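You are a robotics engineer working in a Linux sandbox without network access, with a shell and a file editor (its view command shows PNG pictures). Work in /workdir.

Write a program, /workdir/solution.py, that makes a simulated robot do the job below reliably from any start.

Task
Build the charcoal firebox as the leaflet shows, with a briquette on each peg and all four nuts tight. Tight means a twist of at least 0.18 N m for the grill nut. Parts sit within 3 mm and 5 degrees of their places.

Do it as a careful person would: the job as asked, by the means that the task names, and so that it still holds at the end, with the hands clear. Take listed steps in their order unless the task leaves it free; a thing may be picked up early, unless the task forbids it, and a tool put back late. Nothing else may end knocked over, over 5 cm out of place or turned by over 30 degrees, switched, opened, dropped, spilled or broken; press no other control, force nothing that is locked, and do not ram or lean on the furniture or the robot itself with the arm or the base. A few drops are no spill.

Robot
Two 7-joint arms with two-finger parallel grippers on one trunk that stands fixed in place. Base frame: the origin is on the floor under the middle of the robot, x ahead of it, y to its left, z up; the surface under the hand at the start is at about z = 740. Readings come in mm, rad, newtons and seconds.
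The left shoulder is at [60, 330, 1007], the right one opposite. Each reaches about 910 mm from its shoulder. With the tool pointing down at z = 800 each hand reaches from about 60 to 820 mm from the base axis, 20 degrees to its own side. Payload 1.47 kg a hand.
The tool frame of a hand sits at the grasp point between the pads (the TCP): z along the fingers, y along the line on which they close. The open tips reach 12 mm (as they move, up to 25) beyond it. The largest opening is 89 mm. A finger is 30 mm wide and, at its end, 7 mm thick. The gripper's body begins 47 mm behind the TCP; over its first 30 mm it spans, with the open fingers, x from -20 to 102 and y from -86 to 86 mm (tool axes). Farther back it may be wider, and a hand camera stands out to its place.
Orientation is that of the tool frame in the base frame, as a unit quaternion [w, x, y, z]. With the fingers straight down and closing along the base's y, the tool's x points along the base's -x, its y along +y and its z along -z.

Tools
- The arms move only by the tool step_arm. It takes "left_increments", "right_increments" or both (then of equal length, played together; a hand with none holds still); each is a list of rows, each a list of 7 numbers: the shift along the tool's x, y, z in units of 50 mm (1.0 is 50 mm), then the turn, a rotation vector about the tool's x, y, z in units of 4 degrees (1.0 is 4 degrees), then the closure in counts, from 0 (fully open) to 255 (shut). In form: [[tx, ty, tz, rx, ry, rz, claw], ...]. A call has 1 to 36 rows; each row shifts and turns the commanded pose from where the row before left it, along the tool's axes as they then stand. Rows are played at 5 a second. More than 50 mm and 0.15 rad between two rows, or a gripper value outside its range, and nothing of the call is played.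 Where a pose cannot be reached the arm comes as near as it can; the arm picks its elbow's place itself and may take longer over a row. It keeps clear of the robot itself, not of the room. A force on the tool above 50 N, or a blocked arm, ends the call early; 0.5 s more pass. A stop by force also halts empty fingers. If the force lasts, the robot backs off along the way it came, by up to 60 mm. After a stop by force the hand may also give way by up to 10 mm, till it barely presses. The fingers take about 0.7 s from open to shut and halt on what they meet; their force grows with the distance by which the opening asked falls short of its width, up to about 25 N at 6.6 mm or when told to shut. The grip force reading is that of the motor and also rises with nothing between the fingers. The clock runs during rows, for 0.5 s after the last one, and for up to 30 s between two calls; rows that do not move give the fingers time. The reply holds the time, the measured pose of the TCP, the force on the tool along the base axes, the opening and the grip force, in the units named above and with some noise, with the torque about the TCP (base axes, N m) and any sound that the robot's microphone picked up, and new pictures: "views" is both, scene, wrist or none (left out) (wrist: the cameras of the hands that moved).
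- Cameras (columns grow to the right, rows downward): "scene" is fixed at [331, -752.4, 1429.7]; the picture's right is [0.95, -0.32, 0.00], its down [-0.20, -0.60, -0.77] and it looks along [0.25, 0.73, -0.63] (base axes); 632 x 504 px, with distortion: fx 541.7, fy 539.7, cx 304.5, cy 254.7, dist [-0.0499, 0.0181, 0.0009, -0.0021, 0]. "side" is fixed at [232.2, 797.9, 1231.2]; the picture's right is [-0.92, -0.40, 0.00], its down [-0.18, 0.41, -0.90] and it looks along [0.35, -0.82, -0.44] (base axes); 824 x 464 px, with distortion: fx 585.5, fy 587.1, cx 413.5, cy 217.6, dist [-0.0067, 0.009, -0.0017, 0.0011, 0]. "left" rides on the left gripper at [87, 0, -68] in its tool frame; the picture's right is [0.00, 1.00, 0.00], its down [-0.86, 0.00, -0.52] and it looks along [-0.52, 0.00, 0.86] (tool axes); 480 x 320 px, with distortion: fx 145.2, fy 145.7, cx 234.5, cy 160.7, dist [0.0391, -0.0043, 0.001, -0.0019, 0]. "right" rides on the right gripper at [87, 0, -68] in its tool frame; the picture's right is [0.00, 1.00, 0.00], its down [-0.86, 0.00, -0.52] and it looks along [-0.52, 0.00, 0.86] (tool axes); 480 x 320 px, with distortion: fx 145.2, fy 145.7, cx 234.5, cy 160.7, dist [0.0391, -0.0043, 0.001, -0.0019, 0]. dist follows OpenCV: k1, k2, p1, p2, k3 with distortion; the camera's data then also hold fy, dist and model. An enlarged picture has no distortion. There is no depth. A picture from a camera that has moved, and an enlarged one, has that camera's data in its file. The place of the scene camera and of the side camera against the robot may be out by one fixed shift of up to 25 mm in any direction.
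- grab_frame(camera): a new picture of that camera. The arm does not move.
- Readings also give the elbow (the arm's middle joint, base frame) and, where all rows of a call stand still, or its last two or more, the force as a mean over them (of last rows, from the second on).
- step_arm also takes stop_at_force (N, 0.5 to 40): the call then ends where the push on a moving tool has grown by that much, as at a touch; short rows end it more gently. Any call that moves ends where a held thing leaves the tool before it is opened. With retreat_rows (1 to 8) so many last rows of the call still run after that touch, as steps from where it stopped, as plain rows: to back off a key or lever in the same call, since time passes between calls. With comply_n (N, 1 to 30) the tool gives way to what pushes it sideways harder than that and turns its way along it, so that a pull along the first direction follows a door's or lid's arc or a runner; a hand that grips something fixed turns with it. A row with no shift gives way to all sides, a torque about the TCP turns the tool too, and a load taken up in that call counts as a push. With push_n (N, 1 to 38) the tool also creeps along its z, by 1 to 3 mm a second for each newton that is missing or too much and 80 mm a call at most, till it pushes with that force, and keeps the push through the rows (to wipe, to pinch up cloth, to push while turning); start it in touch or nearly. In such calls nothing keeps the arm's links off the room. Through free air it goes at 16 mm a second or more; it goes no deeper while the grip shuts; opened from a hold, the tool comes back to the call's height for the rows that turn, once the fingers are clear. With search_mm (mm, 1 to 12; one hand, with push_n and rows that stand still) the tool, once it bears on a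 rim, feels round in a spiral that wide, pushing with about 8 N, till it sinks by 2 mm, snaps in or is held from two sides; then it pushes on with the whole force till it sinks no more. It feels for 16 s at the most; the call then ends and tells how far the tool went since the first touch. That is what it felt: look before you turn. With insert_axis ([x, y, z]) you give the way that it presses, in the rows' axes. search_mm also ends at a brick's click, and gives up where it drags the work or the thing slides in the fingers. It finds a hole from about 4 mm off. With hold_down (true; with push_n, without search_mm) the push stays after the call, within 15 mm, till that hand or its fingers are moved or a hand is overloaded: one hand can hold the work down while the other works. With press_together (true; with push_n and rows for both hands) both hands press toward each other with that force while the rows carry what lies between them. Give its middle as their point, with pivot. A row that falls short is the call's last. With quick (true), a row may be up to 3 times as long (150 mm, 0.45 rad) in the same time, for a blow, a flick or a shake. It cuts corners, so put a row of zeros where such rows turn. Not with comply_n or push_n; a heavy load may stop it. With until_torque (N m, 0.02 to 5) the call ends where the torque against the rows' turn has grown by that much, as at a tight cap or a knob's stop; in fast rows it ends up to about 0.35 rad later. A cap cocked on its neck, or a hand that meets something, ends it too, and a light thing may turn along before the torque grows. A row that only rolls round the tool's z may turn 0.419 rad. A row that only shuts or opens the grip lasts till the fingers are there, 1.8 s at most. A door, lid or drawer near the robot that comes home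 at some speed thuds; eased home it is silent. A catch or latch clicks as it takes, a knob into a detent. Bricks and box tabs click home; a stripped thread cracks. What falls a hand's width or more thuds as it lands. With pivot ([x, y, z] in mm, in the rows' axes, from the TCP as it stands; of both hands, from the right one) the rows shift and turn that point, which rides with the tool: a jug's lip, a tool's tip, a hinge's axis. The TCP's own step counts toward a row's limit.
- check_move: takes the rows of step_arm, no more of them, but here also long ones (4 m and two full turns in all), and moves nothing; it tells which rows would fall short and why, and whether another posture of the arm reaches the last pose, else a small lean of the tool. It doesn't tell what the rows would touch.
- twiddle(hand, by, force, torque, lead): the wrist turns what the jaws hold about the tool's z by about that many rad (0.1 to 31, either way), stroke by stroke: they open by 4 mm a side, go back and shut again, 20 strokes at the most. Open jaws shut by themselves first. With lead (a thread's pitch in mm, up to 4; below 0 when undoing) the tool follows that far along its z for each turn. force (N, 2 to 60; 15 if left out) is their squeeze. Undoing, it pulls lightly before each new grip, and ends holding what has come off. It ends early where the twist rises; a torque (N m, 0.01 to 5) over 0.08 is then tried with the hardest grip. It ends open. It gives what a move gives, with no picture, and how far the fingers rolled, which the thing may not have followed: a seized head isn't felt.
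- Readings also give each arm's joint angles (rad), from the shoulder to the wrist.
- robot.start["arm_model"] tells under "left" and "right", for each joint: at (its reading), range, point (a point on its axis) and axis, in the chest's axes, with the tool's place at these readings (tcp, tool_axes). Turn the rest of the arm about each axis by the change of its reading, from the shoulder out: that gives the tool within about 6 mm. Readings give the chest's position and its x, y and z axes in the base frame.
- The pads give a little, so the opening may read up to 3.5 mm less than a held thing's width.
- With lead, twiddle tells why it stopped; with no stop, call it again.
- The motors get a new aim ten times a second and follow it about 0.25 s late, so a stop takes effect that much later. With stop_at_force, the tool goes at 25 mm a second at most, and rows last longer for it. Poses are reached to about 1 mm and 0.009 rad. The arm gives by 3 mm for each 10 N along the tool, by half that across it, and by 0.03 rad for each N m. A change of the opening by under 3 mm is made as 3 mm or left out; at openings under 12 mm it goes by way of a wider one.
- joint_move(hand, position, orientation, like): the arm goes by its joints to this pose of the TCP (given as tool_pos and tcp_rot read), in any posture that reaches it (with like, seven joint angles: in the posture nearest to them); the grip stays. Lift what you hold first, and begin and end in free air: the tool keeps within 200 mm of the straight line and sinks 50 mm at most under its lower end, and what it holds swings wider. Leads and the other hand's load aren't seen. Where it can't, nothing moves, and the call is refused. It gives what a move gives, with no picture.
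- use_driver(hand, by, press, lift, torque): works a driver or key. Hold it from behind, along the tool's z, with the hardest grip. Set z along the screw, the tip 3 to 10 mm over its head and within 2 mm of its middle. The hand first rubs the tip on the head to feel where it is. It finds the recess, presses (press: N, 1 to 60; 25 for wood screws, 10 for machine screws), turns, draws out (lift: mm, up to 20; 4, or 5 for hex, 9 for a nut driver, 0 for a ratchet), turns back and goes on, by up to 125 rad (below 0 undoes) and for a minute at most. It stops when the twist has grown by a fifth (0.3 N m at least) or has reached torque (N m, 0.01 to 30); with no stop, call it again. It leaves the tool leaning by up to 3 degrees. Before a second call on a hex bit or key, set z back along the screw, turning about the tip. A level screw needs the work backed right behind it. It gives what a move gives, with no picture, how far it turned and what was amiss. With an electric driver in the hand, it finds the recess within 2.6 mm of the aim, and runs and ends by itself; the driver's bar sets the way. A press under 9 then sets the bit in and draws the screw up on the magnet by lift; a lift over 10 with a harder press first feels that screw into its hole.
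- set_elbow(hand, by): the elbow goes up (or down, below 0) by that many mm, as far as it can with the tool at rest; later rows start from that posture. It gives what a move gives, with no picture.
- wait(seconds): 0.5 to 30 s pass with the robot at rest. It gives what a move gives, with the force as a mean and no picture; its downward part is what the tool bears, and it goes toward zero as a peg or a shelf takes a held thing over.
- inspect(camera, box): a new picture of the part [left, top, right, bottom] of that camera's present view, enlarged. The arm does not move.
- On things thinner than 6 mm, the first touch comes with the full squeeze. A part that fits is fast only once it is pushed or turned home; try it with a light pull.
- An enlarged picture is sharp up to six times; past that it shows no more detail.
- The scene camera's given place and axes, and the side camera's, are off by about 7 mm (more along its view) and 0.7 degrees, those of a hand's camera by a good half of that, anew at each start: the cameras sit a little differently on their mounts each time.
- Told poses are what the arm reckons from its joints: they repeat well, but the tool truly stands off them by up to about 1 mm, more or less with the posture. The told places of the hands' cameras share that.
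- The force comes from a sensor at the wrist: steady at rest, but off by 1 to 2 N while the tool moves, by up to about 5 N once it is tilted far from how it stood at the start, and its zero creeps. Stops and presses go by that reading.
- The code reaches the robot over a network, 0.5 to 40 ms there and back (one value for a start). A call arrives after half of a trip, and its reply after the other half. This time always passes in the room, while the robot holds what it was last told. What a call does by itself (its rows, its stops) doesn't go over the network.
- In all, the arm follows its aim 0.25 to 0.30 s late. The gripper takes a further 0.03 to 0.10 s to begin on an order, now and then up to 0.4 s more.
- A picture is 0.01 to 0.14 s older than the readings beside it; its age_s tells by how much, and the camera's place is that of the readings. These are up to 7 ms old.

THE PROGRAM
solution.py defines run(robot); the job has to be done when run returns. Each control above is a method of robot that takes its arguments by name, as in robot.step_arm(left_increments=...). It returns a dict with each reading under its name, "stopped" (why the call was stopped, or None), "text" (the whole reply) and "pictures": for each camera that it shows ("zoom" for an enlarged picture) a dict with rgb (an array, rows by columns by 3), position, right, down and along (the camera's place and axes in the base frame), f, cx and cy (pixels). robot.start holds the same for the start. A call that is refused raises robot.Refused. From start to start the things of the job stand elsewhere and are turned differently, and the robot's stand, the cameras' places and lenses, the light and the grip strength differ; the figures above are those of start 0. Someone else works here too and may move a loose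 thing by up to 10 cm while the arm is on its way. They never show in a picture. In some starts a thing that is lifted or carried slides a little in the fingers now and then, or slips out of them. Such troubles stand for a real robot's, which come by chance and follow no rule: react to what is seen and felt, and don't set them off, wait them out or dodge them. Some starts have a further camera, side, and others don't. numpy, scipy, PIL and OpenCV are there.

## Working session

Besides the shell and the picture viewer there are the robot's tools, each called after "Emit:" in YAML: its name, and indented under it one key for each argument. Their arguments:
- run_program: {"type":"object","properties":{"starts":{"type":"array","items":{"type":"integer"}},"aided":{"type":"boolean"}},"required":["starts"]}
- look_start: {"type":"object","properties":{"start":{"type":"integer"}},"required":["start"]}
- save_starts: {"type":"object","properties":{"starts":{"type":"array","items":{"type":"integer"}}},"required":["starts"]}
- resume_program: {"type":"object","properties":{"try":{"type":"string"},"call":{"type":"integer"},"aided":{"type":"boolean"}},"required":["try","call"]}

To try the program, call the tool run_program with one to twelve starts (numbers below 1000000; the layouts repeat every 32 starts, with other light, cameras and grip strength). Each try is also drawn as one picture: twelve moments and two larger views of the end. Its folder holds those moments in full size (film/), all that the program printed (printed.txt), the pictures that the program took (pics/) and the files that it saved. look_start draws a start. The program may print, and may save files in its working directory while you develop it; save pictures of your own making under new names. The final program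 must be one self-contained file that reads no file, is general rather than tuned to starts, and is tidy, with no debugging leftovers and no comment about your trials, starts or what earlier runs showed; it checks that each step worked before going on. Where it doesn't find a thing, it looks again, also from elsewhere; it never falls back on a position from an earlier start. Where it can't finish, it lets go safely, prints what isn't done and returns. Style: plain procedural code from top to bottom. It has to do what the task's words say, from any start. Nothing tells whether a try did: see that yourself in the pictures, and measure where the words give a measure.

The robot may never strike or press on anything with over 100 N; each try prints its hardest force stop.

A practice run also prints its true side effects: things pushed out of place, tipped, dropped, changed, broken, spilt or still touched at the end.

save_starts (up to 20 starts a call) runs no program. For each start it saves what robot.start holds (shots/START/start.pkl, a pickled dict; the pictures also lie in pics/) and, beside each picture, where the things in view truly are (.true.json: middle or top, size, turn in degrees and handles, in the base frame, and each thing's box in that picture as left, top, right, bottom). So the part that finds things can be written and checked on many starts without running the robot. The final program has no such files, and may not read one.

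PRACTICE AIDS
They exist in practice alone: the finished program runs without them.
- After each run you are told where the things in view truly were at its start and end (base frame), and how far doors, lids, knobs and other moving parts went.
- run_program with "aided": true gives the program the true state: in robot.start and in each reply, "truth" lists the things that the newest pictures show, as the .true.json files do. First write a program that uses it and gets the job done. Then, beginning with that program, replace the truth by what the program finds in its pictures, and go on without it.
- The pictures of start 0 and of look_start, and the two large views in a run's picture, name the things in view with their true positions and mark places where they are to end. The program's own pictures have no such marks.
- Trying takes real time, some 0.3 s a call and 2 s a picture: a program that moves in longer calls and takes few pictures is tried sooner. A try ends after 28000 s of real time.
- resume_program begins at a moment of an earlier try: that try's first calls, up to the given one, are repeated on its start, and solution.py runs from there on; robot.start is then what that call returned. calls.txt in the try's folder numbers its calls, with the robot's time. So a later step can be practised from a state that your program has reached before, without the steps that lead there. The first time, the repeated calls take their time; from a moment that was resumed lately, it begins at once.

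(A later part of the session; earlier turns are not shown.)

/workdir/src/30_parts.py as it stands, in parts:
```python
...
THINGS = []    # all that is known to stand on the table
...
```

Emit:
run_program:
  starts: [96,97,98,99,100,101,102,103]

```text
start 96: the program ran to its end; ended at 1004 s after 838 calls; force stops 12, the hardest at 57 N; side effects: none; picture: runs/030_start96/film.png
truly, at the start (base frame, mm): cast iron hearth middle [638.0, 14.0, 755.0], turned 178.0 degrees; corner post middle [580.0, 155.0, 810.0], turned -90.0 degrees; corner post middle [642.0, 155.0, 810.0], turned -90.0 degrees; corner post middle [704.0, 155.0, 810.0], turned -90.0 degrees; corner post middle [766.0, 155.0, 810.0], turned -90.0 degrees; side panel middle [672.0, 305.0, 792.0], turned -90.0 degrees; side panel middle [720.0, 305.0, 792.0], turned -90.0 degrees; side panel middle [767.0, 305.0, 792.0], turned -90.0 degrees; front panel middle [621.0, 305.0, 792.0], turned -90.0 degrees; draft slide middle [417.0, 290.0, 744.0], turned 28.0 degrees; ash pan middle [501.0, -136.0, 756.0], turned -84.0 degrees; fire grate middle [539.0, -289.0, 766.0], turned -94.0 degrees; hex briquette middle [483.0, -385.0, 768.0], turned 53.0 degrees; hex briquette middle [590.0, -388.0, 768.0], turned -94.0 degrees; hex briquette middle [735.0, -402.0, 768.0], turned 142.0 degrees; hex briquette middle [629.0, -326.0, 768.0], turned 108.0 degrees
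truly, at the end (base frame, mm): cast iron hearth middle [623.0, 12.0, 755.0], turned 178.0 degrees; corner post middle [580.0, 155.0, 810.0], turned -90.0 degrees; corner post middle [642.0, 155.0, 810.0], turned -90.0 degrees; corner post middle [704.0, 155.0, 810.0], turned -90.0 degrees; corner post middle [766.0, 155.0, 810.0], turned -90.0 degrees; side panel middle [672.0, 305.0, 792.0], turned -90.0 degrees; side panel middle [720.0, 305.0, 792.0], turned -90.0 degrees; side panel middle [767.0, 305.0, 792.0], turned -90.0 degrees; front panel middle [621.0, 305.0, 792.0], turned -90.0 degrees; draft slide middle [417.0, 290.0, 744.0], turned 28.0 degrees; ash pan middle [622.0, 11.0, 774.0], turned -92.0 degrees; fire grate middle [622.0, 10.0, 793.0], turned -92.0 degrees; hex briquette middle [645.0, -15.0, 806.0], turned 149.0 degrees; hex briquette middle [646.0, 35.0, 806.0], turned 65.0 degrees; hex briquette middle [735.0, -402.0, 768.0], turned 142.0 degrees; hex briquette middle [452.0, 30.0, 760.0], turned 120.0 degrees
Looking again: the grate slipped out of the fingers.
Looking again: the briquette is not where it was let go.
Trying again: the right hand met something.
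Trying again: the left hand met something.
Trying again: the left hand met something.
Trying again: the left hand met something.
Trying again: the left hand met something.
Trying again: the left hand met something.
Trying again: the left hand met something.
Trying again: the briquette would not go in.
Stopped, as the briquette would not go to its place. Not done: briquette, briquette, briquette, post, post, post, post, side panel, side panel, side panel, front panel, slide, grill, nut, nut, nut, nut.

start 97: the program ran to its end; ended at 82 s after 44 calls; force stops 0; side effects: none; picture: runs/030_start97/film.png
truly, at the start (base frame, mm): cast iron hearth middle [592.0, 101.0, 755.0], turned -100.0 degrees; corner post middle [580.0, 255.0, 810.0], turned -90.0 degrees; corner post middle [642.0, 255.0, 810.0], turned -90.0 degrees; corner post middle [704.0, 255.0, 810.0], turned -90.0 degrees; corner post middle [766.0, 255.0, 810.0], turned -90.0 degrees; side panel middle [672.0, 405.0, 792.0], turned -90.0 degrees; side panel middle [720.0, 405.0, 792.0], turned -90.0 degrees; side panel middle [768.0, 405.0, 792.0], turned -90.0 degrees; front panel middle [621.0, 405.0, 792.0], turned -90.0 degrees; draft slide middle [505.0, 329.0, 752.0], turned 28.0 degrees; ash pan middle [521.0, -54.0, 756.0], turned -90.0 degrees; fire grate middle [521.0, -175.0, 766.0], turned -90.0 degrees; hex briquette middle [555.0, -327.0, 760.0], turned 151.0 degrees; hex briquette middle [714.0, -326.0, 760.0], turned 37.0 degrees; hex briquette middle [783.0, -186.0, 764.0], turned -7.0 degrees; hex briquette middle [803.0, -302.0, 760.0], turned 116.0 degrees
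truly, at the end (base frame, mm): cast iron hearth middle [682.0, 97.0, 755.0], turned -99.0 degrees; corner post middle [580.0, 255.0, 810.0], turned -90.0 degrees; corner post middle [642.0, 255.0, 810.0], turned -90.0 degrees; corner post middle [704.0, 255.0, 810.0], turned -90.0 degrees; corner post middle [766.0, 255.0, 810.0], turned -90.0 degrees; side panel middle [672.0, 405.0, 792.0], turned -90.0 degrees; side panel middle [720.0, 405.0, 792.0], turned -90.0 degrees; side panel middle [768.0, 405.0, 792.0], turned -90.0 degrees; front panel middle [621.0, 405.0, 792.0], turned -90.0 degrees; draft slide middle [505.0, 329.0, 752.0], turned 28.0 degrees; ash pan middle [521.0, -54.0, 756.0], turned -90.0 degrees; fire grate middle [521.0, -175.0, 766.0], turned -90.0 degrees; hex briquette middle [555.0, -327.0, 760.0], turned 151.0 degrees; hex briquette middle [714.0, -326.0, 760.0], turned 37.0 degrees; hex briquette middle [783.0, -186.0, 764.0], turned -7.0 degrees; hex briquette middle [803.0, -302.0, 760.0], turned 116.0 degrees
Stopped, as the hearth is not to be found. Not done: ash pan, grate, briquette, briquette, briquette, briquette, post, post, post, post, side panel, side panel, side panel, front panel, slide, grill, nut, nut, nut, nut.

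start 98: the program ran to its end; ended at 811 s after 611 calls; force stops 0; side effects: none; picture: runs/030_start98/film.png
truly, at the start (base frame, mm): cast iron hearth middle [646.0, 56.0, 755.0], turned 93.0 degrees; corner post middle [582.0, 211.0, 810.0], turned -88.0 degrees; corner post middle [644.0, 213.0, 810.0], turned -88.0 degrees; corner post middle [706.0, 215.0, 810.0], turned -88.0 degrees; corner post middle [768.0, 217.0, 810.0], turned -88.0 degrees; side panel middle [669.0, 364.0, 792.0], turned -88.0 degrees; side panel middle [717.0, 366.0, 792.0], turned -88.0 degrees; side panel middle [765.0, 367.0, 792.0], turned -88.0 degrees; front panel middle [618.0, 362.0, 792.0], turned -88.0 degrees; draft slide middle [604.0, 473.0, 747.0], turned -147.0 degrees; ash pan middle [476.0, -81.0, 756.0], turned -39.0 degrees; fire grate middle [532.0, -224.0, 766.0], turned -88.0 degrees; hex briquette middle [610.0, -315.0, 768.0], turned 24.0 degrees; hex briquette middle [649.0, -243.0, 768.0], turned 81.0 degrees; hex briquette middle [529.0, -303.0, 768.0], turned -97.0 degrees; hex briquette middle [765.0, -296.0, 768.0], turned -177.0 degrees
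truly, at the end (base frame, mm): cast iron hearth middle [634.0, 53.0, 755.0], turned 93.0 degrees; corner post middle [582.0, 211.0, 810.0], turned -88.0 degrees; corner post middle [644.0, 213.0, 810.0], turned -88.0 degrees; corner post middle [706.0, 215.0, 810.0], turned -88.0 degrees; corner post middle [768.0, 217.0, 810.0], turned -88.0 degrees; side panel middle [669.0, 364.0, 792.0], turned -88.0 degrees; side panel middle [717.0, 366.0, 792.0], turned -88.0 degrees; side panel middle [765.0, 367.0, 792.0], turned -88.0 degrees; front panel middle [618.0, 362.0, 792.0], turned -88.0 degrees; draft slide middle [604.0, 473.0, 747.0], turned -147.0 degrees; ash pan middle [634.0, 52.0, 774.0], turned 3.0 degrees; fire grate middle [633.0, 52.0, 793.0], turned -87.0 degrees; hex briquette middle [656.0, 80.0, 806.0], turned 93.0 degrees; hex briquette middle [610.0, 24.0, 806.0], turned 93.0 degrees; hex briquette middle [660.0, 30.0, 806.0], turned -87.0 degrees; hex briquette middle [608.0, 75.0, 806.0], turned -148.0 degrees
Looking again: the nut slipped out of the fingers.
Looking again: the nut slipped out of the fingers.
Looking again: the nut slipped out of the fingers.
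Trying again: the left hand fell short of its goal.
Trying again: the left hand fell short of its goal.
Trying again: the left hand fell short of its goal.
Trying again: the left hand fell short of its goal.
Trying again: the left hand fell short of its goal.
Trying again: the left hand fell short of its goal.
Trying again: the left hand fell short of its goal.
Trying again: the left hand fell short of its goal.
Trying again: the left hand fell short of its goal.
Stopped, as the post would not go to its place. Not done: post, post, post, post, side panel, side panel, side panel, front panel, slide, grill, nut, nut, nut, nut.

start 99: the program ran to its end; ended at 1086 s after 777 calls; force stops 2, the hardest at 61 N; side effects: none; picture: runs/030_start99/film.png
truly, at the start (base frame, mm): cast iron hearth middle [626.0, 120.0, 755.0], turned -83.0 degrees; corner post middle [580.0, 255.0, 810.0], turned -90.0 degrees; corner post middle [642.0, 255.0, 810.0], turned -90.0 degrees; corner post middle [704.0, 255.0, 810.0], turned -90.0 degrees; corner post middle [766.0, 255.0, 810.0], turned -90.0 degrees; side panel middle [671.0, 405.0, 792.0], turned -90.0 degrees; side panel middle [719.0, 405.0, 792.0], turned -90.0 degrees; side panel middle [767.0, 405.0, 792.0], turned -90.0 degrees; front panel middle [621.0, 405.0, 792.0], turned -90.0 degrees; draft slide middle [540.0, 350.0, 752.0], turned -65.0 degrees; ash pan middle [520.0, -41.0, 756.0], turned 173.0 degrees; fire grate middle [476.0, -178.0, 763.0], turned 150.0 degrees; hex briquette middle [576.0, -200.0, 768.0], turned 89.0 degrees; hex briquette middle [653.0, -238.0, 768.0], turned 34.0 degrees; hex briquette middle [699.0, -310.0, 764.0], turned 178.0 degrees; hex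 briquette middle [735.0, -211.0, 768.0], turned -67.0 degrees
truly, at the end (base frame, mm): cast iron hearth middle [599.0, 101.0, 755.0], turned -97.0 degrees; corner post middle [653.0, 35.0, 812.0], turned -96.0 degrees; corner post middle [666.0, 154.0, 812.0], turned -97.0 degrees; corner post middle [533.0, 48.0, 812.0], turned -97.0 degrees; corner post middle [547.0, 168.0, 812.0], turned -96.0 degrees; side panel middle [659.0, 95.0, 810.0], turned 83.0 degrees; side panel middle [594.0, 41.0, 810.0], turned 174.0 degrees; side panel middle [607.0, 161.0, 810.0], turned 173.0 degrees; front panel middle [538.0, 108.0, 810.0], turned -97.0 degrees; draft slide middle [529.0, 108.0, 797.0], turned -97.0 degrees; ash pan middle [598.0, 101.0, 774.0], turned 173.0 degrees; fire grate middle [598.0, 101.0, 793.0], turned 173.0 degrees; hex briquette middle [618.0, 74.0, 806.0], turned 144.0 degrees; hex briquette middle [624.0, 123.0, 806.0], turned 85.0 degrees; hex briquette middle [568.0, 79.0, 806.0], turned -157.0 degrees; hex briquette middle [574.0, 129.0, 806.0], turned -96.0 degrees
Looking again: the briquette is not under the hand.
Trying again: the left hand fell short of its goal.
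Trying again: the slide sits 3.3 mm and 0.8 degrees off its place.
Trying again: the right hand fell short of its goal.
Stopped, as the right hand fell short of its goal. Not done: grill, nut, nut, nut, nut.
While letting go: the right hand fell short of its goal.

start 100: the program ran to its end; ended at 221 s after 153 calls; force stops 1, the hardest at 50 N; side effects: none; picture: runs/030_start100/film.png
truly, at the start (base frame, mm): cast iron hearth middle [594.0, -30.0, 755.0], turned -94.0 degrees; corner post middle [580.0, 105.0, 810.0], turned -90.0 degrees; corner post middle [642.0, 105.0, 810.0], turned -90.0 degrees; corner post middle [704.0, 105.0, 810.0], turned -90.0 degrees; corner post middle [766.0, 105.0, 810.0], turned -90.0 degrees; side panel middle [672.0, 255.0, 792.0], turned -90.0 degrees; side panel middle [720.0, 255.0, 792.0], turned -90.0 degrees; side panel middle [768.0, 255.0, 792.0], turned -90.0 degrees; front panel middle [621.0, 255.0, 792.0], turned -90.0 degrees; draft slide middle [545.0, 206.0, 752.0], turned 79.0 degrees; ash pan middle [483.0, -190.0, 756.0], turned -8.0 degrees; fire grate middle [525.0, -318.0, 766.0], turned -87.0 degrees; hex briquette middle [654.0, -345.0, 768.0], turned -27.0 degrees; hex briquette middle [606.0, -467.0, 756.0], turned 170.0 degrees; hex briquette middle [782.0, -474.0, 760.0], turned 0.0 degrees; hex briquette middle [737.0, -376.0, 768.0], turned -147.0 degrees
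truly, at the end (base frame, mm): cast iron hearth middle [572.0, -33.0, 755.0], turned -94.0 degrees; corner post middle [580.0, 105.0, 810.0], turned -90.0 degrees; corner post middle [642.0, 105.0, 810.0], turned -90.0 degrees; corner post middle [704.0, 105.0, 810.0], turned -90.0 degrees; corner post middle [766.0, 105.0, 810.0], turned -90.0 degrees; side panel middle [672.0, 255.0, 792.0], turned -90.0 degrees; side panel middle [720.0, 255.0, 792.0], turned -90.0 degrees; side panel middle [768.0, 255.0, 792.0], turned -90.0 degrees; front panel middle [621.0, 255.0, 792.0], turned -90.0 degrees; draft slide middle [545.0, 206.0, 752.0], turned 79.0 degrees; ash pan middle [572.0, -33.0, 774.0], turned -4.0 degrees; fire grate middle [525.0, -318.0, 766.0], turned -87.0 degrees; hex briquette middle [654.0, -345.0, 768.0], turned -27.0 degrees; hex briquette middle [606.0, -467.0, 756.0], turned 170.0 degrees; hex briquette middle [782.0, -474.0, 760.0], turned 0.0 degrees; hex briquette middle [737.0, -376.0, 768.0], turned -147.0 degrees
Looking again: the ash pan slipped out of the fingers.
Trying again: no hand gets at the ash pan.
Trying again: no hand gets at the ash pan.
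Trying again: no hand gets at the ash pan.
Trying again: no hand gets at the ash pan.
Trying again: no hand gets at the ash pan.
Trying again: no hand gets at the ash pan.
Trying again: no hand gets at the ash pan.
Trying again: no hand gets at the ash pan.
Stopped, as the ash pan would not go to its place. Not done: ash pan, grate, briquette, briquette, briquette, briquette, post, post, post, post, side panel, side panel, side panel, front panel, slide, grill, nut, nut, nut, nut.

start 101: the program ran to its end; ended at 938 s after 673 calls; force stops 2, the hardest at 62 N; side effects: none; picture: runs/030_start101/film.png
truly, at the start (base frame, mm): cast iron hearth middle [627.0, 71.0, 755.0], turned -86.0 degrees; corner post middle [572.0, 201.0, 810.0], turned -91.0 degrees; corner post middle [634.0, 199.0, 810.0], turned -91.0 degrees; corner post middle [696.0, 198.0, 810.0], turned -91.0 degrees; corner post middle [758.0, 197.0, 810.0], turned -91.0 degrees; side panel middle [667.0, 349.0, 792.0], turned -91.0 degrees; side panel middle [715.0, 348.0, 792.0], turned -91.0 degrees; side panel middle [763.0, 346.0, 792.0], turned -91.0 degrees; front panel middle [617.0, 350.0, 792.0], turned -91.0 degrees; draft slide middle [487.0, 471.0, 744.0], turned -13.0 degrees; ash pan middle [541.0, -94.0, 756.0], turned 34.0 degrees; fire grate middle [549.0, -223.0, 766.0], turned -91.0 degrees; hex briquette middle [527.0, -318.0, 768.0], turned -91.0 degrees; hex briquette middle [657.0, -294.0, 768.0], turned 79.0 degrees; hex briquette middle [706.0, -359.0, 765.0], turned 154.0 degrees; hex briquette middle [756.0, -280.0, 768.0], turned 23.0 degrees
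truly, at the end (base frame, mm): cast iron hearth middle [590.0, 63.0, 755.0], turned -93.0 degrees; corner post middle [649.0, -1.0, 812.0], turned -93.0 degrees; corner post middle [653.0, 120.0, 812.0], turned -93.0 degrees; corner post middle [526.0, 5.0, 812.0], turned -93.0 degrees; corner post middle [532.0, 128.0, 813.0], turned -93.0 degrees; side panel middle [651.0, 61.0, 810.0], turned 88.0 degrees; side panel middle [587.0, 2.0, 810.0], turned 177.0 degrees; side panel middle [594.0, 124.0, 810.0], turned 176.0 degrees; front panel middle [527.0, 66.0, 810.0], turned -93.0 degrees; draft slide middle [519.0, 67.0, 797.0], turned -93.0 degrees; ash pan middle [591.0, 63.0, 774.0], turned -3.0 degrees; fire grate middle [592.0, 63.0, 793.0], turned -93.0 degrees; hex briquette middle [616.0, 36.0, 806.0], turned -100.0 degrees; hex briquette middle [620.0, 87.0, 806.0], turned 148.0 degrees; hex briquette middle [567.0, 39.0, 806.0], turned 148.0 degrees; hex briquette middle [569.0, 88.0, 806.0], turned 26.0 degrees
Looking again: the grate slipped out of the fingers.
Looking again: the nut slipped out of the fingers.
Trying again: the left hand fell short of its goal.
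Trying again: the left hand fell short of its goal.
Stopped, as the left hand fell short of its goal. Not done: nut, nut, nut, nut.
While letting go: a hand was stopped on its way: stopped in row 4 (left hand): the force on the tool passed its limit at 62 N (the readings are from after the stop); the commanded pose is now the measured one.

start 102: the program ran to its end; ended at 184 s after 142 calls; force stops 1, the hardest at 50 N; side effects: none; picture: runs/030_start102/film.png
truly, at the start (base frame, mm): cast iron hearth middle [581.0, 64.0, 755.0], turned -80.0 degrees; corner post middle [580.0, 205.0, 810.0], turned -90.0 degrees; corner post middle [642.0, 205.0, 810.0], turned -90.0 degrees; corner post middle [704.0, 205.0, 810.0], turned -90.0 degrees; corner post middle [766.0, 205.0, 810.0], turned -90.0 degrees; side panel middle [671.0, 355.0, 792.0], turned -90.0 degrees; side panel middle [719.0, 355.0, 792.0], turned -90.0 degrees; side panel middle [767.0, 355.0, 792.0], turned -90.0 degrees; front panel middle [621.0, 355.0, 792.0], turned -90.0 degrees; draft slide middle [485.0, 482.0, 744.0], turned -104.0 degrees; ash pan middle [499.0, -89.0, 756.0], turned 93.0 degrees; fire grate middle [537.0, -226.0, 766.0], turned -90.0 degrees; hex briquette middle [493.0, -376.0, 760.0], turned 78.0 degrees; hex briquette middle [555.0, -317.0, 768.0], turned 36.0 degrees; hex briquette middle [668.0, -363.0, 764.0], turned 0.0 degrees; hex briquette middle [682.0, -254.0, 768.0], turned -114.0 degrees
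truly, at the end (base frame, mm): cast iron hearth middle [534.0, 66.0, 755.0], turned -80.0 degrees; corner post middle [580.0, 205.0, 810.0], turned -90.0 degrees; corner post middle [642.0, 205.0, 810.0], turned -90.0 degrees; corner post middle [704.0, 205.0, 810.0], turned -90.0 degrees; corner post middle [766.0, 205.0, 810.0], turned -90.0 degrees; side panel middle [671.0, 355.0, 792.0], turned -90.0 degrees; side panel middle [719.0, 355.0, 792.0], turned -90.0 degrees; side panel middle [767.0, 355.0, 792.0], turned -90.0 degrees; front panel middle [621.0, 355.0, 792.0], turned -90.0 degrees; draft slide middle [485.0, 482.0, 744.0], turned -104.0 degrees; ash pan middle [375.0, -135.0, 748.0], turned 135.0 degrees; fire grate middle [537.0, -226.0, 766.0], turned -90.0 degrees; hex briquette middle [493.0, -376.0, 760.0], turned 78.0 degrees; hex briquette middle [555.0, -317.0, 768.0], turned 36.0 degrees; hex briquette middle [668.0, -363.0, 764.0], turned 0.0 degrees; hex briquette middle [682.0, -254.0, 768.0], turned -114.0 degrees
Looking again: the nut slipped out of the fingers.
Trying again: the right hand fell short of its goal.
Trying again: the right hand fell short of its goal.
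Trying again: the right hand fell short of its goal.
Trying again: the right hand fell short of its goal.
Trying again: the right hand fell short of its goal.
Trying again: the right hand fell short of its goal.
Trying again: the right hand fell short of its goal.
Trying again: the right hand fell short of its goal.
Trying again: the right hand fell short of its goal.
Stopped, as the ash pan would not go to its place. Not done: ash pan, grate, briquette, briquette, briquette, briquette, post, post, post, post, side panel, side panel, side panel, front panel, slide, grill, nut, nut, nut, nut.

start 103: the program ran to its end; ended at 175 s after 114 calls; force stops 0; side effects: none; picture: runs/030_start103/film.png
truly, at the start (base frame, mm): cast iron hearth middle [683.0, -27.0, 755.0], turned -167.0 degrees; corner post middle [630.0, 105.0, 810.0], turned -90.0 degrees; corner post middle [692.0, 105.0, 810.0], turned -90.0 degrees; corner post middle [754.0, 105.0, 810.0], turned -90.0 degrees; corner post middle [816.0, 105.0, 810.0], turned -90.0 degrees; side panel middle [722.0, 255.0, 792.0], turned -90.0 degrees; side panel middle [770.0, 255.0, 792.0], turned -90.0 degrees; side panel middle [818.0, 255.0, 792.0], turned -90.0 degrees; front panel middle [671.0, 255.0, 792.0], turned -90.0 degrees; draft slide middle [613.0, 286.0, 757.0], turned -98.0 degrees; ash pan middle [587.0, -205.0, 756.0], turned -90.0 degrees; fire grate middle [544.0, -320.0, 763.0], turned 179.0 degrees; hex briquette middle [582.0, -435.0, 768.0], turned 2.0 degrees; hex briquette middle [766.0, -364.0, 768.0], turned 30.0 degrees; hex briquette middle [754.0, -433.0, 768.0], turned 147.0 degrees; hex briquette middle [822.0, -467.0, 763.0], turned -138.0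 degrees
truly, at the end (base frame, mm): cast iron hearth middle [678.0, -26.0, 755.0], turned -167.0 degrees; corner post middle [630.0, 105.0, 810.0], turned -90.0 degrees; corner post middle [692.0, 105.0, 810.0], turned -90.0 degrees; corner post middle [754.0, 105.0, 810.0], turned -90.0 degrees; corner post middle [816.0, 105.0, 810.0], turned -90.0 degrees; side panel middle [722.0, 255.0, 792.0], turned -90.0 degrees; side panel middle [770.0, 255.0, 792.0], turned -90.0 degrees; side panel middle [818.0, 255.0, 792.0], turned -90.0 degrees; front panel middle [671.0, 255.0, 792.0], turned -90.0 degrees; draft slide middle [613.0, 286.0, 757.0], turned -98.0 degrees; ash pan middle [587.0, -205.0, 756.0], turned -90.0 degrees; fire grate middle [544.0, -320.0, 763.0], turned 179.0 degrees; hex briquette middle [582.0, -435.0, 768.0], turned 2.0 degrees; hex briquette middle [766.0, -364.0, 768.0], turned 30.0 degrees; hex briquette middle [754.0, -433.0, 768.0], turned 147.0 degrees; hex briquette middle [822.0, -467.0, 763.0], turned -138.0 degrees
Looking again: the nut slipped out of the fingers.
Stopped, as the hearth is not to be found. Not done: ash pan, grate, briquette, briquette, briquette, briquette, post, post, post, post, side panel, side panel, side panel, front panel, slide, grill, nut, nut, nut, nut.
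```

```bash
cd /workdir
cat > dev/lg.sh <<'E'
#!/bin/sh
# lg.sh RUN_START [from] [to] [exclude]  (RUN_START like 030_start97 or 030*97)
grep -v "adjust\|feel .* None\|refine\|STATE\|THINGS${4:+\\|$4}" /workdir/runs/$1*/log.txt | awk -v a=${2:-0} -v b=${3:-99999} '!($1+0>0) || ($1>=a && $1<=b)' | sed 's/stopped in row.*tool got/STOP/; s/array//g; s/np.float64//g; s/  */ /g' | cut -c1-${W:-190} | head -${N:-60}
E
dev/lg.sh 030_start97 0 999 "find\|near"; dev/lg.sh 030_start103 0 999 "find\|near"
```

```text
 20 32.5 off goal right [594.6 -58.4 910.5] tilt 44.0 yaw -90.0 [596.4 -59.6 908.2] tilt 43.6 yaw -90.2 [0.077, 0.405, 0.204, 1.847, 0.888, 0.892, -1.89] []
 26 43.7 calibrate [0.68, 0.64, 0.66, 0.66, 0.63, 0.64] [592.1 100.6 740.1] tilt 0.0 yaw -100.0 ['[ -2. 1.4 -11.1] tilt 0.7 yaw 0.3', '[4.6 0.4 2.6] tilt 0.2 yaw -0.2']
 29 57.2 build [0.82 0.13] 0.64 [] [-0. -0. 0.] []
 33 63.2 pinch 0.0 [ 0. 0.4 -0.2] [ -0.1 -48. 48.9] tilt 179.8 yaw -111.1
 34 66.6 drawn 0.0 [-0.1 0.3 -0.2]
 37 69.3 base lost 0.16029556670092118
 42 75.1 PRINT Stopped, as the hearth is not to be found. Not done: ash pan, grate, briquette, briquette, briquette, briquette, post, post, post, post, side panel, side panel, side panel, fr
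 25 40.2 calibrate [0.68, 0.63, 0.65, 0.66, 0.63, 0.61] [682.5 -27.5 740.1] tilt 0.0 yaw -77.2 ['[4.6 2.1 4.3] tilt 0.4 yaw 0.1', '[1. 0.3 1.7] tilt 0.2 yaw -0.2']
 29 55.4 refit nut [0.57, 0.58] [-0.7 -0.7 1.9] [527.3 -4.2 740.3] tilt 1.3 yaw -1.7
 29 55.4 plan nut right 0.6 37.5 [528. -4.2 769.1] tilt 1.3 yaw -151.7 table [330. 0. 768.9] tilt 0.0 yaw -135.0
 32 58.8 last look 0.6 [0.6 0.5]
 37 65.0 shut 25.9 25.5
 38 66.5 STOPPED step_arm stopped in row 6 (right hand): the held thing left the tool; the commanded pose is now the measured one
 38 66.5 feel right stopped in row 6 (right hand): the held thing left the tool; the commanded pose is now the measured one [ 0.2 -0.2 -2.1] [ 0.1 -0.1 0.2]
 40 67.5 PRINT Looking again: the nut slipped out of the fingers.
 46 72.1 look around nut [527.87 -4.27 794.03]
 51 83.0 refit nut [0.55, 0.53] [-0.9 -1. 0.2] [517.5 -3.5 736.7] tilt 0.4 yaw 2.0
 51 83.0 plan nut left 3.5 37.5 [517.5 -3.3 768.6] tilt 0.4 yaw 137.0 table [330. 0. 771.9] tilt 0.0 yaw 135.0
 54 86.8 last look 0.6 [0.9 0.7]
 58 92.2 shut 25.2 25.5
 61 95.0 grip [ 0.2 0.5 -0.2] [ 0.1 -0.6 -0. ]
 63 96.9 grip [-0. -0.2 0.4] [ 0.1 -0.1 -0. ]
 71 107.1 build [0.84 0.13] 0.62 [] [ 0. 0. -0.] []
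 74 112.2 feel left STOP [ 0.6 -0.2 2.1] [-0.6 0. 0.1]
 75 113.3 pinch 3.1 [-0.5 -0.1 -0.4] [ 0.2 -48. 50.9] tilt 179.9 yaw 133.0
 76 114.7 STOPPED step_arm stopped in row 5 (left hand): the held thing left the tool; the commanded pose is now the measured one
 76 114.7 feel left stopped in row 5 (left hand): the held thing left the tool; the commanded pose is now the measured one [136.4 -0.5 -1.2] [-0.3 -0.4 -0.2]
 76 114.7 drawn 0.0 [-0.3 -0.4 -0.2]
 79 117.5 build [4.31 0.22] 0.34 [] [0. 0. 0.] []
 82 119.5 build [5.7 0.12] 0.41 [] [-0. -0. 0.] []
 85 124.0 feel left STOP [0.8 0.6 4.7] [ 0.7 0.2 -0.3]
 86 125.2 pinch 0.0 [-0.2 0.2 -0.5] [ -0.2 -48.4 54.5] tilt 179.9 yaw 135.9
 87 131.5 drawn 0.0 [ 0. 0. -0.6]
 90 134.3 base lost 0.07724860794267863
 98 146.7 build [0.95 0.25] 0.34 [] [-0. 0. -0.] []
 102 152.9 pinch 0.0 [-0.6 0.2 0.6] [ 0.4 -48.3 49.3] tilt 179.9 yaw 69.3
 103 158.7 drawn 0.0 [-0.5 0.1 -0.4]
 106 161.4 base lost 0.11647184071421247
 111 167.2 PRINT Stopped, as the hearth is not to be found. Not done: ash pan, grate, briquette, briquette, briquette, briquette, post, post, post, post, side panel, side panel, side panel, 
 112 173.4 off goal left [ 330. 400. 1010.] tilt 0.0 yaw 160.0 [ 327.3 398.7 1011.3] tilt 0.3 yaw 160.2 [1.004, -1.176, -0.764, 2.447, -0.698, 1.707, 0.195] []
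```

```bash
cd /workdir; for s in 96 98 99 100 101 102; do echo == $s; grep -B2 -A2 "pinch" runs/030_start$s/log.txt | grep -v adjust | sed 's/stopped in row \([0-9]*\).*\(held thing left\|tool got\|passed its limit\)[^[]*/STOP\1 \2 /; s/array//g; s/  */ /g; s/tilt.*//' | grep -v "STOPPED\|refine\|^--" | cut -c1-120 | tr '\n' '|'; echo; done; for s in 96 98 100 101 102; do echo == $s; grep -B5 "slipped" runs/030_start$s/log.txt | grep -v "adjust\|STOPPED\|refine" |sed 's/stopped in row \([0-9]*\).*\(held thing left\|tool got\|passed its limit\)[^[]*/STOP\1 \2 /; s/  */ /g' | cut -c1-130; done
```

```text
== 96
 52 81.3 feel right STOP10 tool got [-0.4 0.7 3. ] [0. 0. 0.4]| 53 82.4 pinch 3.1 [ 2.1 0.1 -0.2] [ -0.3 -48.2 51.9] | 54 83.6 feel right STOP4 held thing left [102.7 0.6 -1.4] [ 0.1 -0.3 -0.2]| 63 93.2 feel right STOP10 tool got [0.2 0.4 2.9] [-0.1 -0.1 0.5]| 64 94.4 pinch 3.1 [ 0.7 -0.7 -0.1] [ -0.1 -48.1 51.7] | 65 96.2 feel right STOP7 held thing left [74.3 0.1 -0.2] [-0.2 0.1 -0.6]| 74 105.7 feel right STOP10 tool got [-0. -0.6 3.6] [-0.2 -0.1 0.5]| 75 106.8 pinch 0.0 [ 0. -0.1 0.1] [ 0.6 -48.5 52.6] | 76 110.3 feel right None [-0.3 -0.6 -0.6] [ 0. 0.1 -0.1]| 76 110.3 drawn 0.0 [ 0. 0.1 -0.1]|
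== 98
 116 158.2 feel right STOP9 tool got [0. 0.1 2.5] [-0.3 0.1 1. ]| 117 159.6 pinch 3.2 [0.1 0.3 0.4] [ -0.3 -48.4 51.3] | 118 161.0 feel right STOP6 held thing left [97.2 -0.3 -0.7] [-0.4 0.1 0.6]| 132 182.3 feel right STOP10 tool got [ 0.3 -0.1 2.1] [-0.2 -0.1 0.7]| 133 183.4 pinch 3.2 [-0.9 -0.6 0.3] [ 0.2 -48.4 51. ] | 134 184.8 feel right STOP5 held thing left [90.9 0.7 -0.8] [-0.2 0. 0.2]| 143 194.7 feel right STOP10 tool got [ 0.4 -0.4 1.8] [-0.1 0. 1.2]| 144 195.8 pinch 0.0 [-0.4 -0.1 0.6] [ 0.4 -48.2 50.6] | 145 199.7 feel right None [-0.1 0.5 -0.1] [-0.1 0.1 0.2]| 145 199.7 drawn 0.0 [-0.1 0.1 0.2]|
== 99
 58 102.2 feel right STOP9 tool got [0.5 0.1 2.1] [0.5 0. 0.5]| 59 103.3 pinch 3.3 [ 0.3 -0.7 0.1] [ 0.1 -48. 51. ] | 60 104.9 feel right STOP7 held thing left [71.8 0.3 -0.8] [ 0.1 -0.1 0.1]| 74 126.2 feel right STOP10 tool got [-0.3 -0.1 2.4] [ 0. -0.3 0.7]| 75 127.4 pinch 3.3 [2.6 1.2 0.1] [ 0.2 -48.2 51.3] | 76 128.7 TEXT stops so far: 1, the hardest at 50 N| 90 150.0 feel right STOP10 tool got [-0. -0.1 2.3] [-0.2 -0.4 1.1]| 91 151.3 TEXT stops so far: 1, the hardest at 50 N| 91 151.3 pinch 2.9 [2.2 0.6 0.5] [ -0. -48.1 51.6] | 92 152.5 TEXT stops so far: 1, the hardest at 50 N|
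== 100
 31 56.1 feel right STOP9 tool got [0.2 0.5 2.2] [-0.3 -0.1 0.3]| 32 57.2 pinch 2.9 [ 2. 0.1 -0.3] [ -0.5 -47.9 51.5] | 33 58.3 feel right STOP4 held thing left [51.3 -0.2 -1.5] [ 0. 0.2 -0.6]| 47 78.5 feel right STOP9 tool got [ 0.5 -0.1 2.4] [-0.3 0.2 0.3]| 48 79.7 pinch 3.2 [ 0. 0.1 -0.2] [ 0. -47.9 51.3] | 49 81.4 feel right STOP7 held thing left [36. -0.2 -0.9] [-0.2 0.2 0. ]| 63 101.8 feel right STOP10 tool got [ 0.2 -0.4 2.7] [-0.1 -0.2 0.3]| 64 102.9 pinch 3.2 [ 0.4 -0.2 -0.3] [ 0.5 -48.1 51.6] | 65 104.3 TEXT stops so far: 1, the hardest at 50 N|
== 101
 31 58.6 feel right STOP10 tool got [-0.3 -0.1 1.5] [ 0.1 -0.1 0.6]| 32 60.0 pinch 3.2 [1.5 0.4 0.1] [ 0.1 -48.5 50.4] | 33 61.3 feel right STOP5 held thing left [78. 0. -0.1] [0.1 0.1 0.1]| 43 71.5 feel right STOP9 tool got [ 0.8 -0.4 2.7] [1.3 0.2 0.4]| 44 72.6 pinch 0.0 [ 1.4 -1.1 3.5] [ 1. -47.8 54. ] | 45 76.5 feel right None [-1.9 0.4 -1. ] [ 0. -0.1 -0.1]| 45 76.5 drawn 0.0 [ 0. -0.1 -0.1]| 59 97.8 feel right STOP10 tool got [ 0.1 -0.4 1.4] [ 0.1 -0.2 0.5]| 60 98.9 pinch 3.2 [ 0.4 -0.1 -0.2] [ 0.4 -48.4 50.3] | 61 100.3 feel right STOP6 held thing left [69.7 -0.1 -0.2] [-0.1 -0.2 0. ]|
== 102
 98 139.5 feel left None [-0.3 0.8 1.8] [ 0.1 -1.5 1.8]| 99 140.8 pinch 3.1 [ 2.5 -0.9 1.7] [ -1. -47.1 50.5] | 100 144.1 TEXT stops so far: 1, the hardest at 50 N|
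== 96
 123 168.8 shut 78.8 78.8
 124 170.6 feel right None [-0.1 0.1 0. ] [-0.1 0.1 -2.7]
 126 171.5 grip [ 2.5 0.1 27.7] [ 0.5 14.4 0. ]
 127 172.5 PRINT Looking again: the grate slipped out of the fingers.
== 98
 58 92.3 shut 26.0 25.5
 59 94.1 feel left None [-0.4 0.1 0. ] [ 0.8 -0.2 -0.4]
 61 95.0 grip [-0.1 0.1 -0.2] [ 0. -0.3 0.1]
 62 96.2 PRINT Looking again: the nut slipped out of the fingers.
--
 77 112.4 feel left None [ 0.5 -0.3 -0.6] [ 0.5 -0.1 -0.4]
 78 113.5 feel left None [-0.6 0.8 0. ] [ 0.5 0.4 -0.1]
 79 114.7 shut 25.2 25.5
 80 116.0 feel left STOP5 held thing left [-0.3 -0.4 -6.5] [ 0. -0.1 -0.5]
 82 116.9 PRINT Looking again: the nut slipped out of the fingers.
--
 99 135.8 shut 25.2 25.5
 100 137.5 feel left None [-0.6 -1. 0.2] [ 0.1 0.2 -0.5]
 102 138.5 grip [-0.3 -0.2 0.2] [0.1 0. 0. ]
 103 139.8 PRINT Looking again: the nut slipped out of the fingers.
== 100
 87 132.2 TEXT stops so far: 1, the hardest at 50 N
 88 132.8 TEXT stops so far: 1, the hardest at 50 N
 88 132.8 PRINT Looking again: the ash pan slipped out of the fingers.
== 101
 115 178.5 shut 78.8 78.8
 116 180.2 feel right None [ 0.7 -0.6 -0.1] [-0.5 -0.2 -2.8]
 118 181.2 grip [ 4.4 -0.5 26.8] [-0.2 17.2 0.5]
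 119 182.1 PRINT Looking again: the grate slipped out of the fingers.
--
 504 695.6 feel left None [ 0.2 0.2 -0.4] [-0.4 0.7 -0.3]
 505 696.8 feel left None [-0.2 0.2 0.1] [-0.7 1.2 -0.7]
 506 697.9 shut 26.0 25.5
 507 699.6 feel left STOP6 held thing left [-0.1 0.1 0.6] [-0.4 0.4 -0.2]
 509 700.5 PRINT Looking again: the nut slipped out of the fingers.
== 102
 60 96.9 feel left None [-0.3 0.4 0.2] [-0.5 0. -0.1]
 61 98.2 feel left None [-0.2 -0.1 -0.3] [-0.2 -0.3 -0.1]
 62 99.6 shut 25.2 25.5
 63 101.2 feel left STOP6 held thing left [-0.3 0.4 0.1] [-0.3 0.2 -0.2]
 65 102.2 PRINT Looking again: the nut slipped out of the fingers.
```

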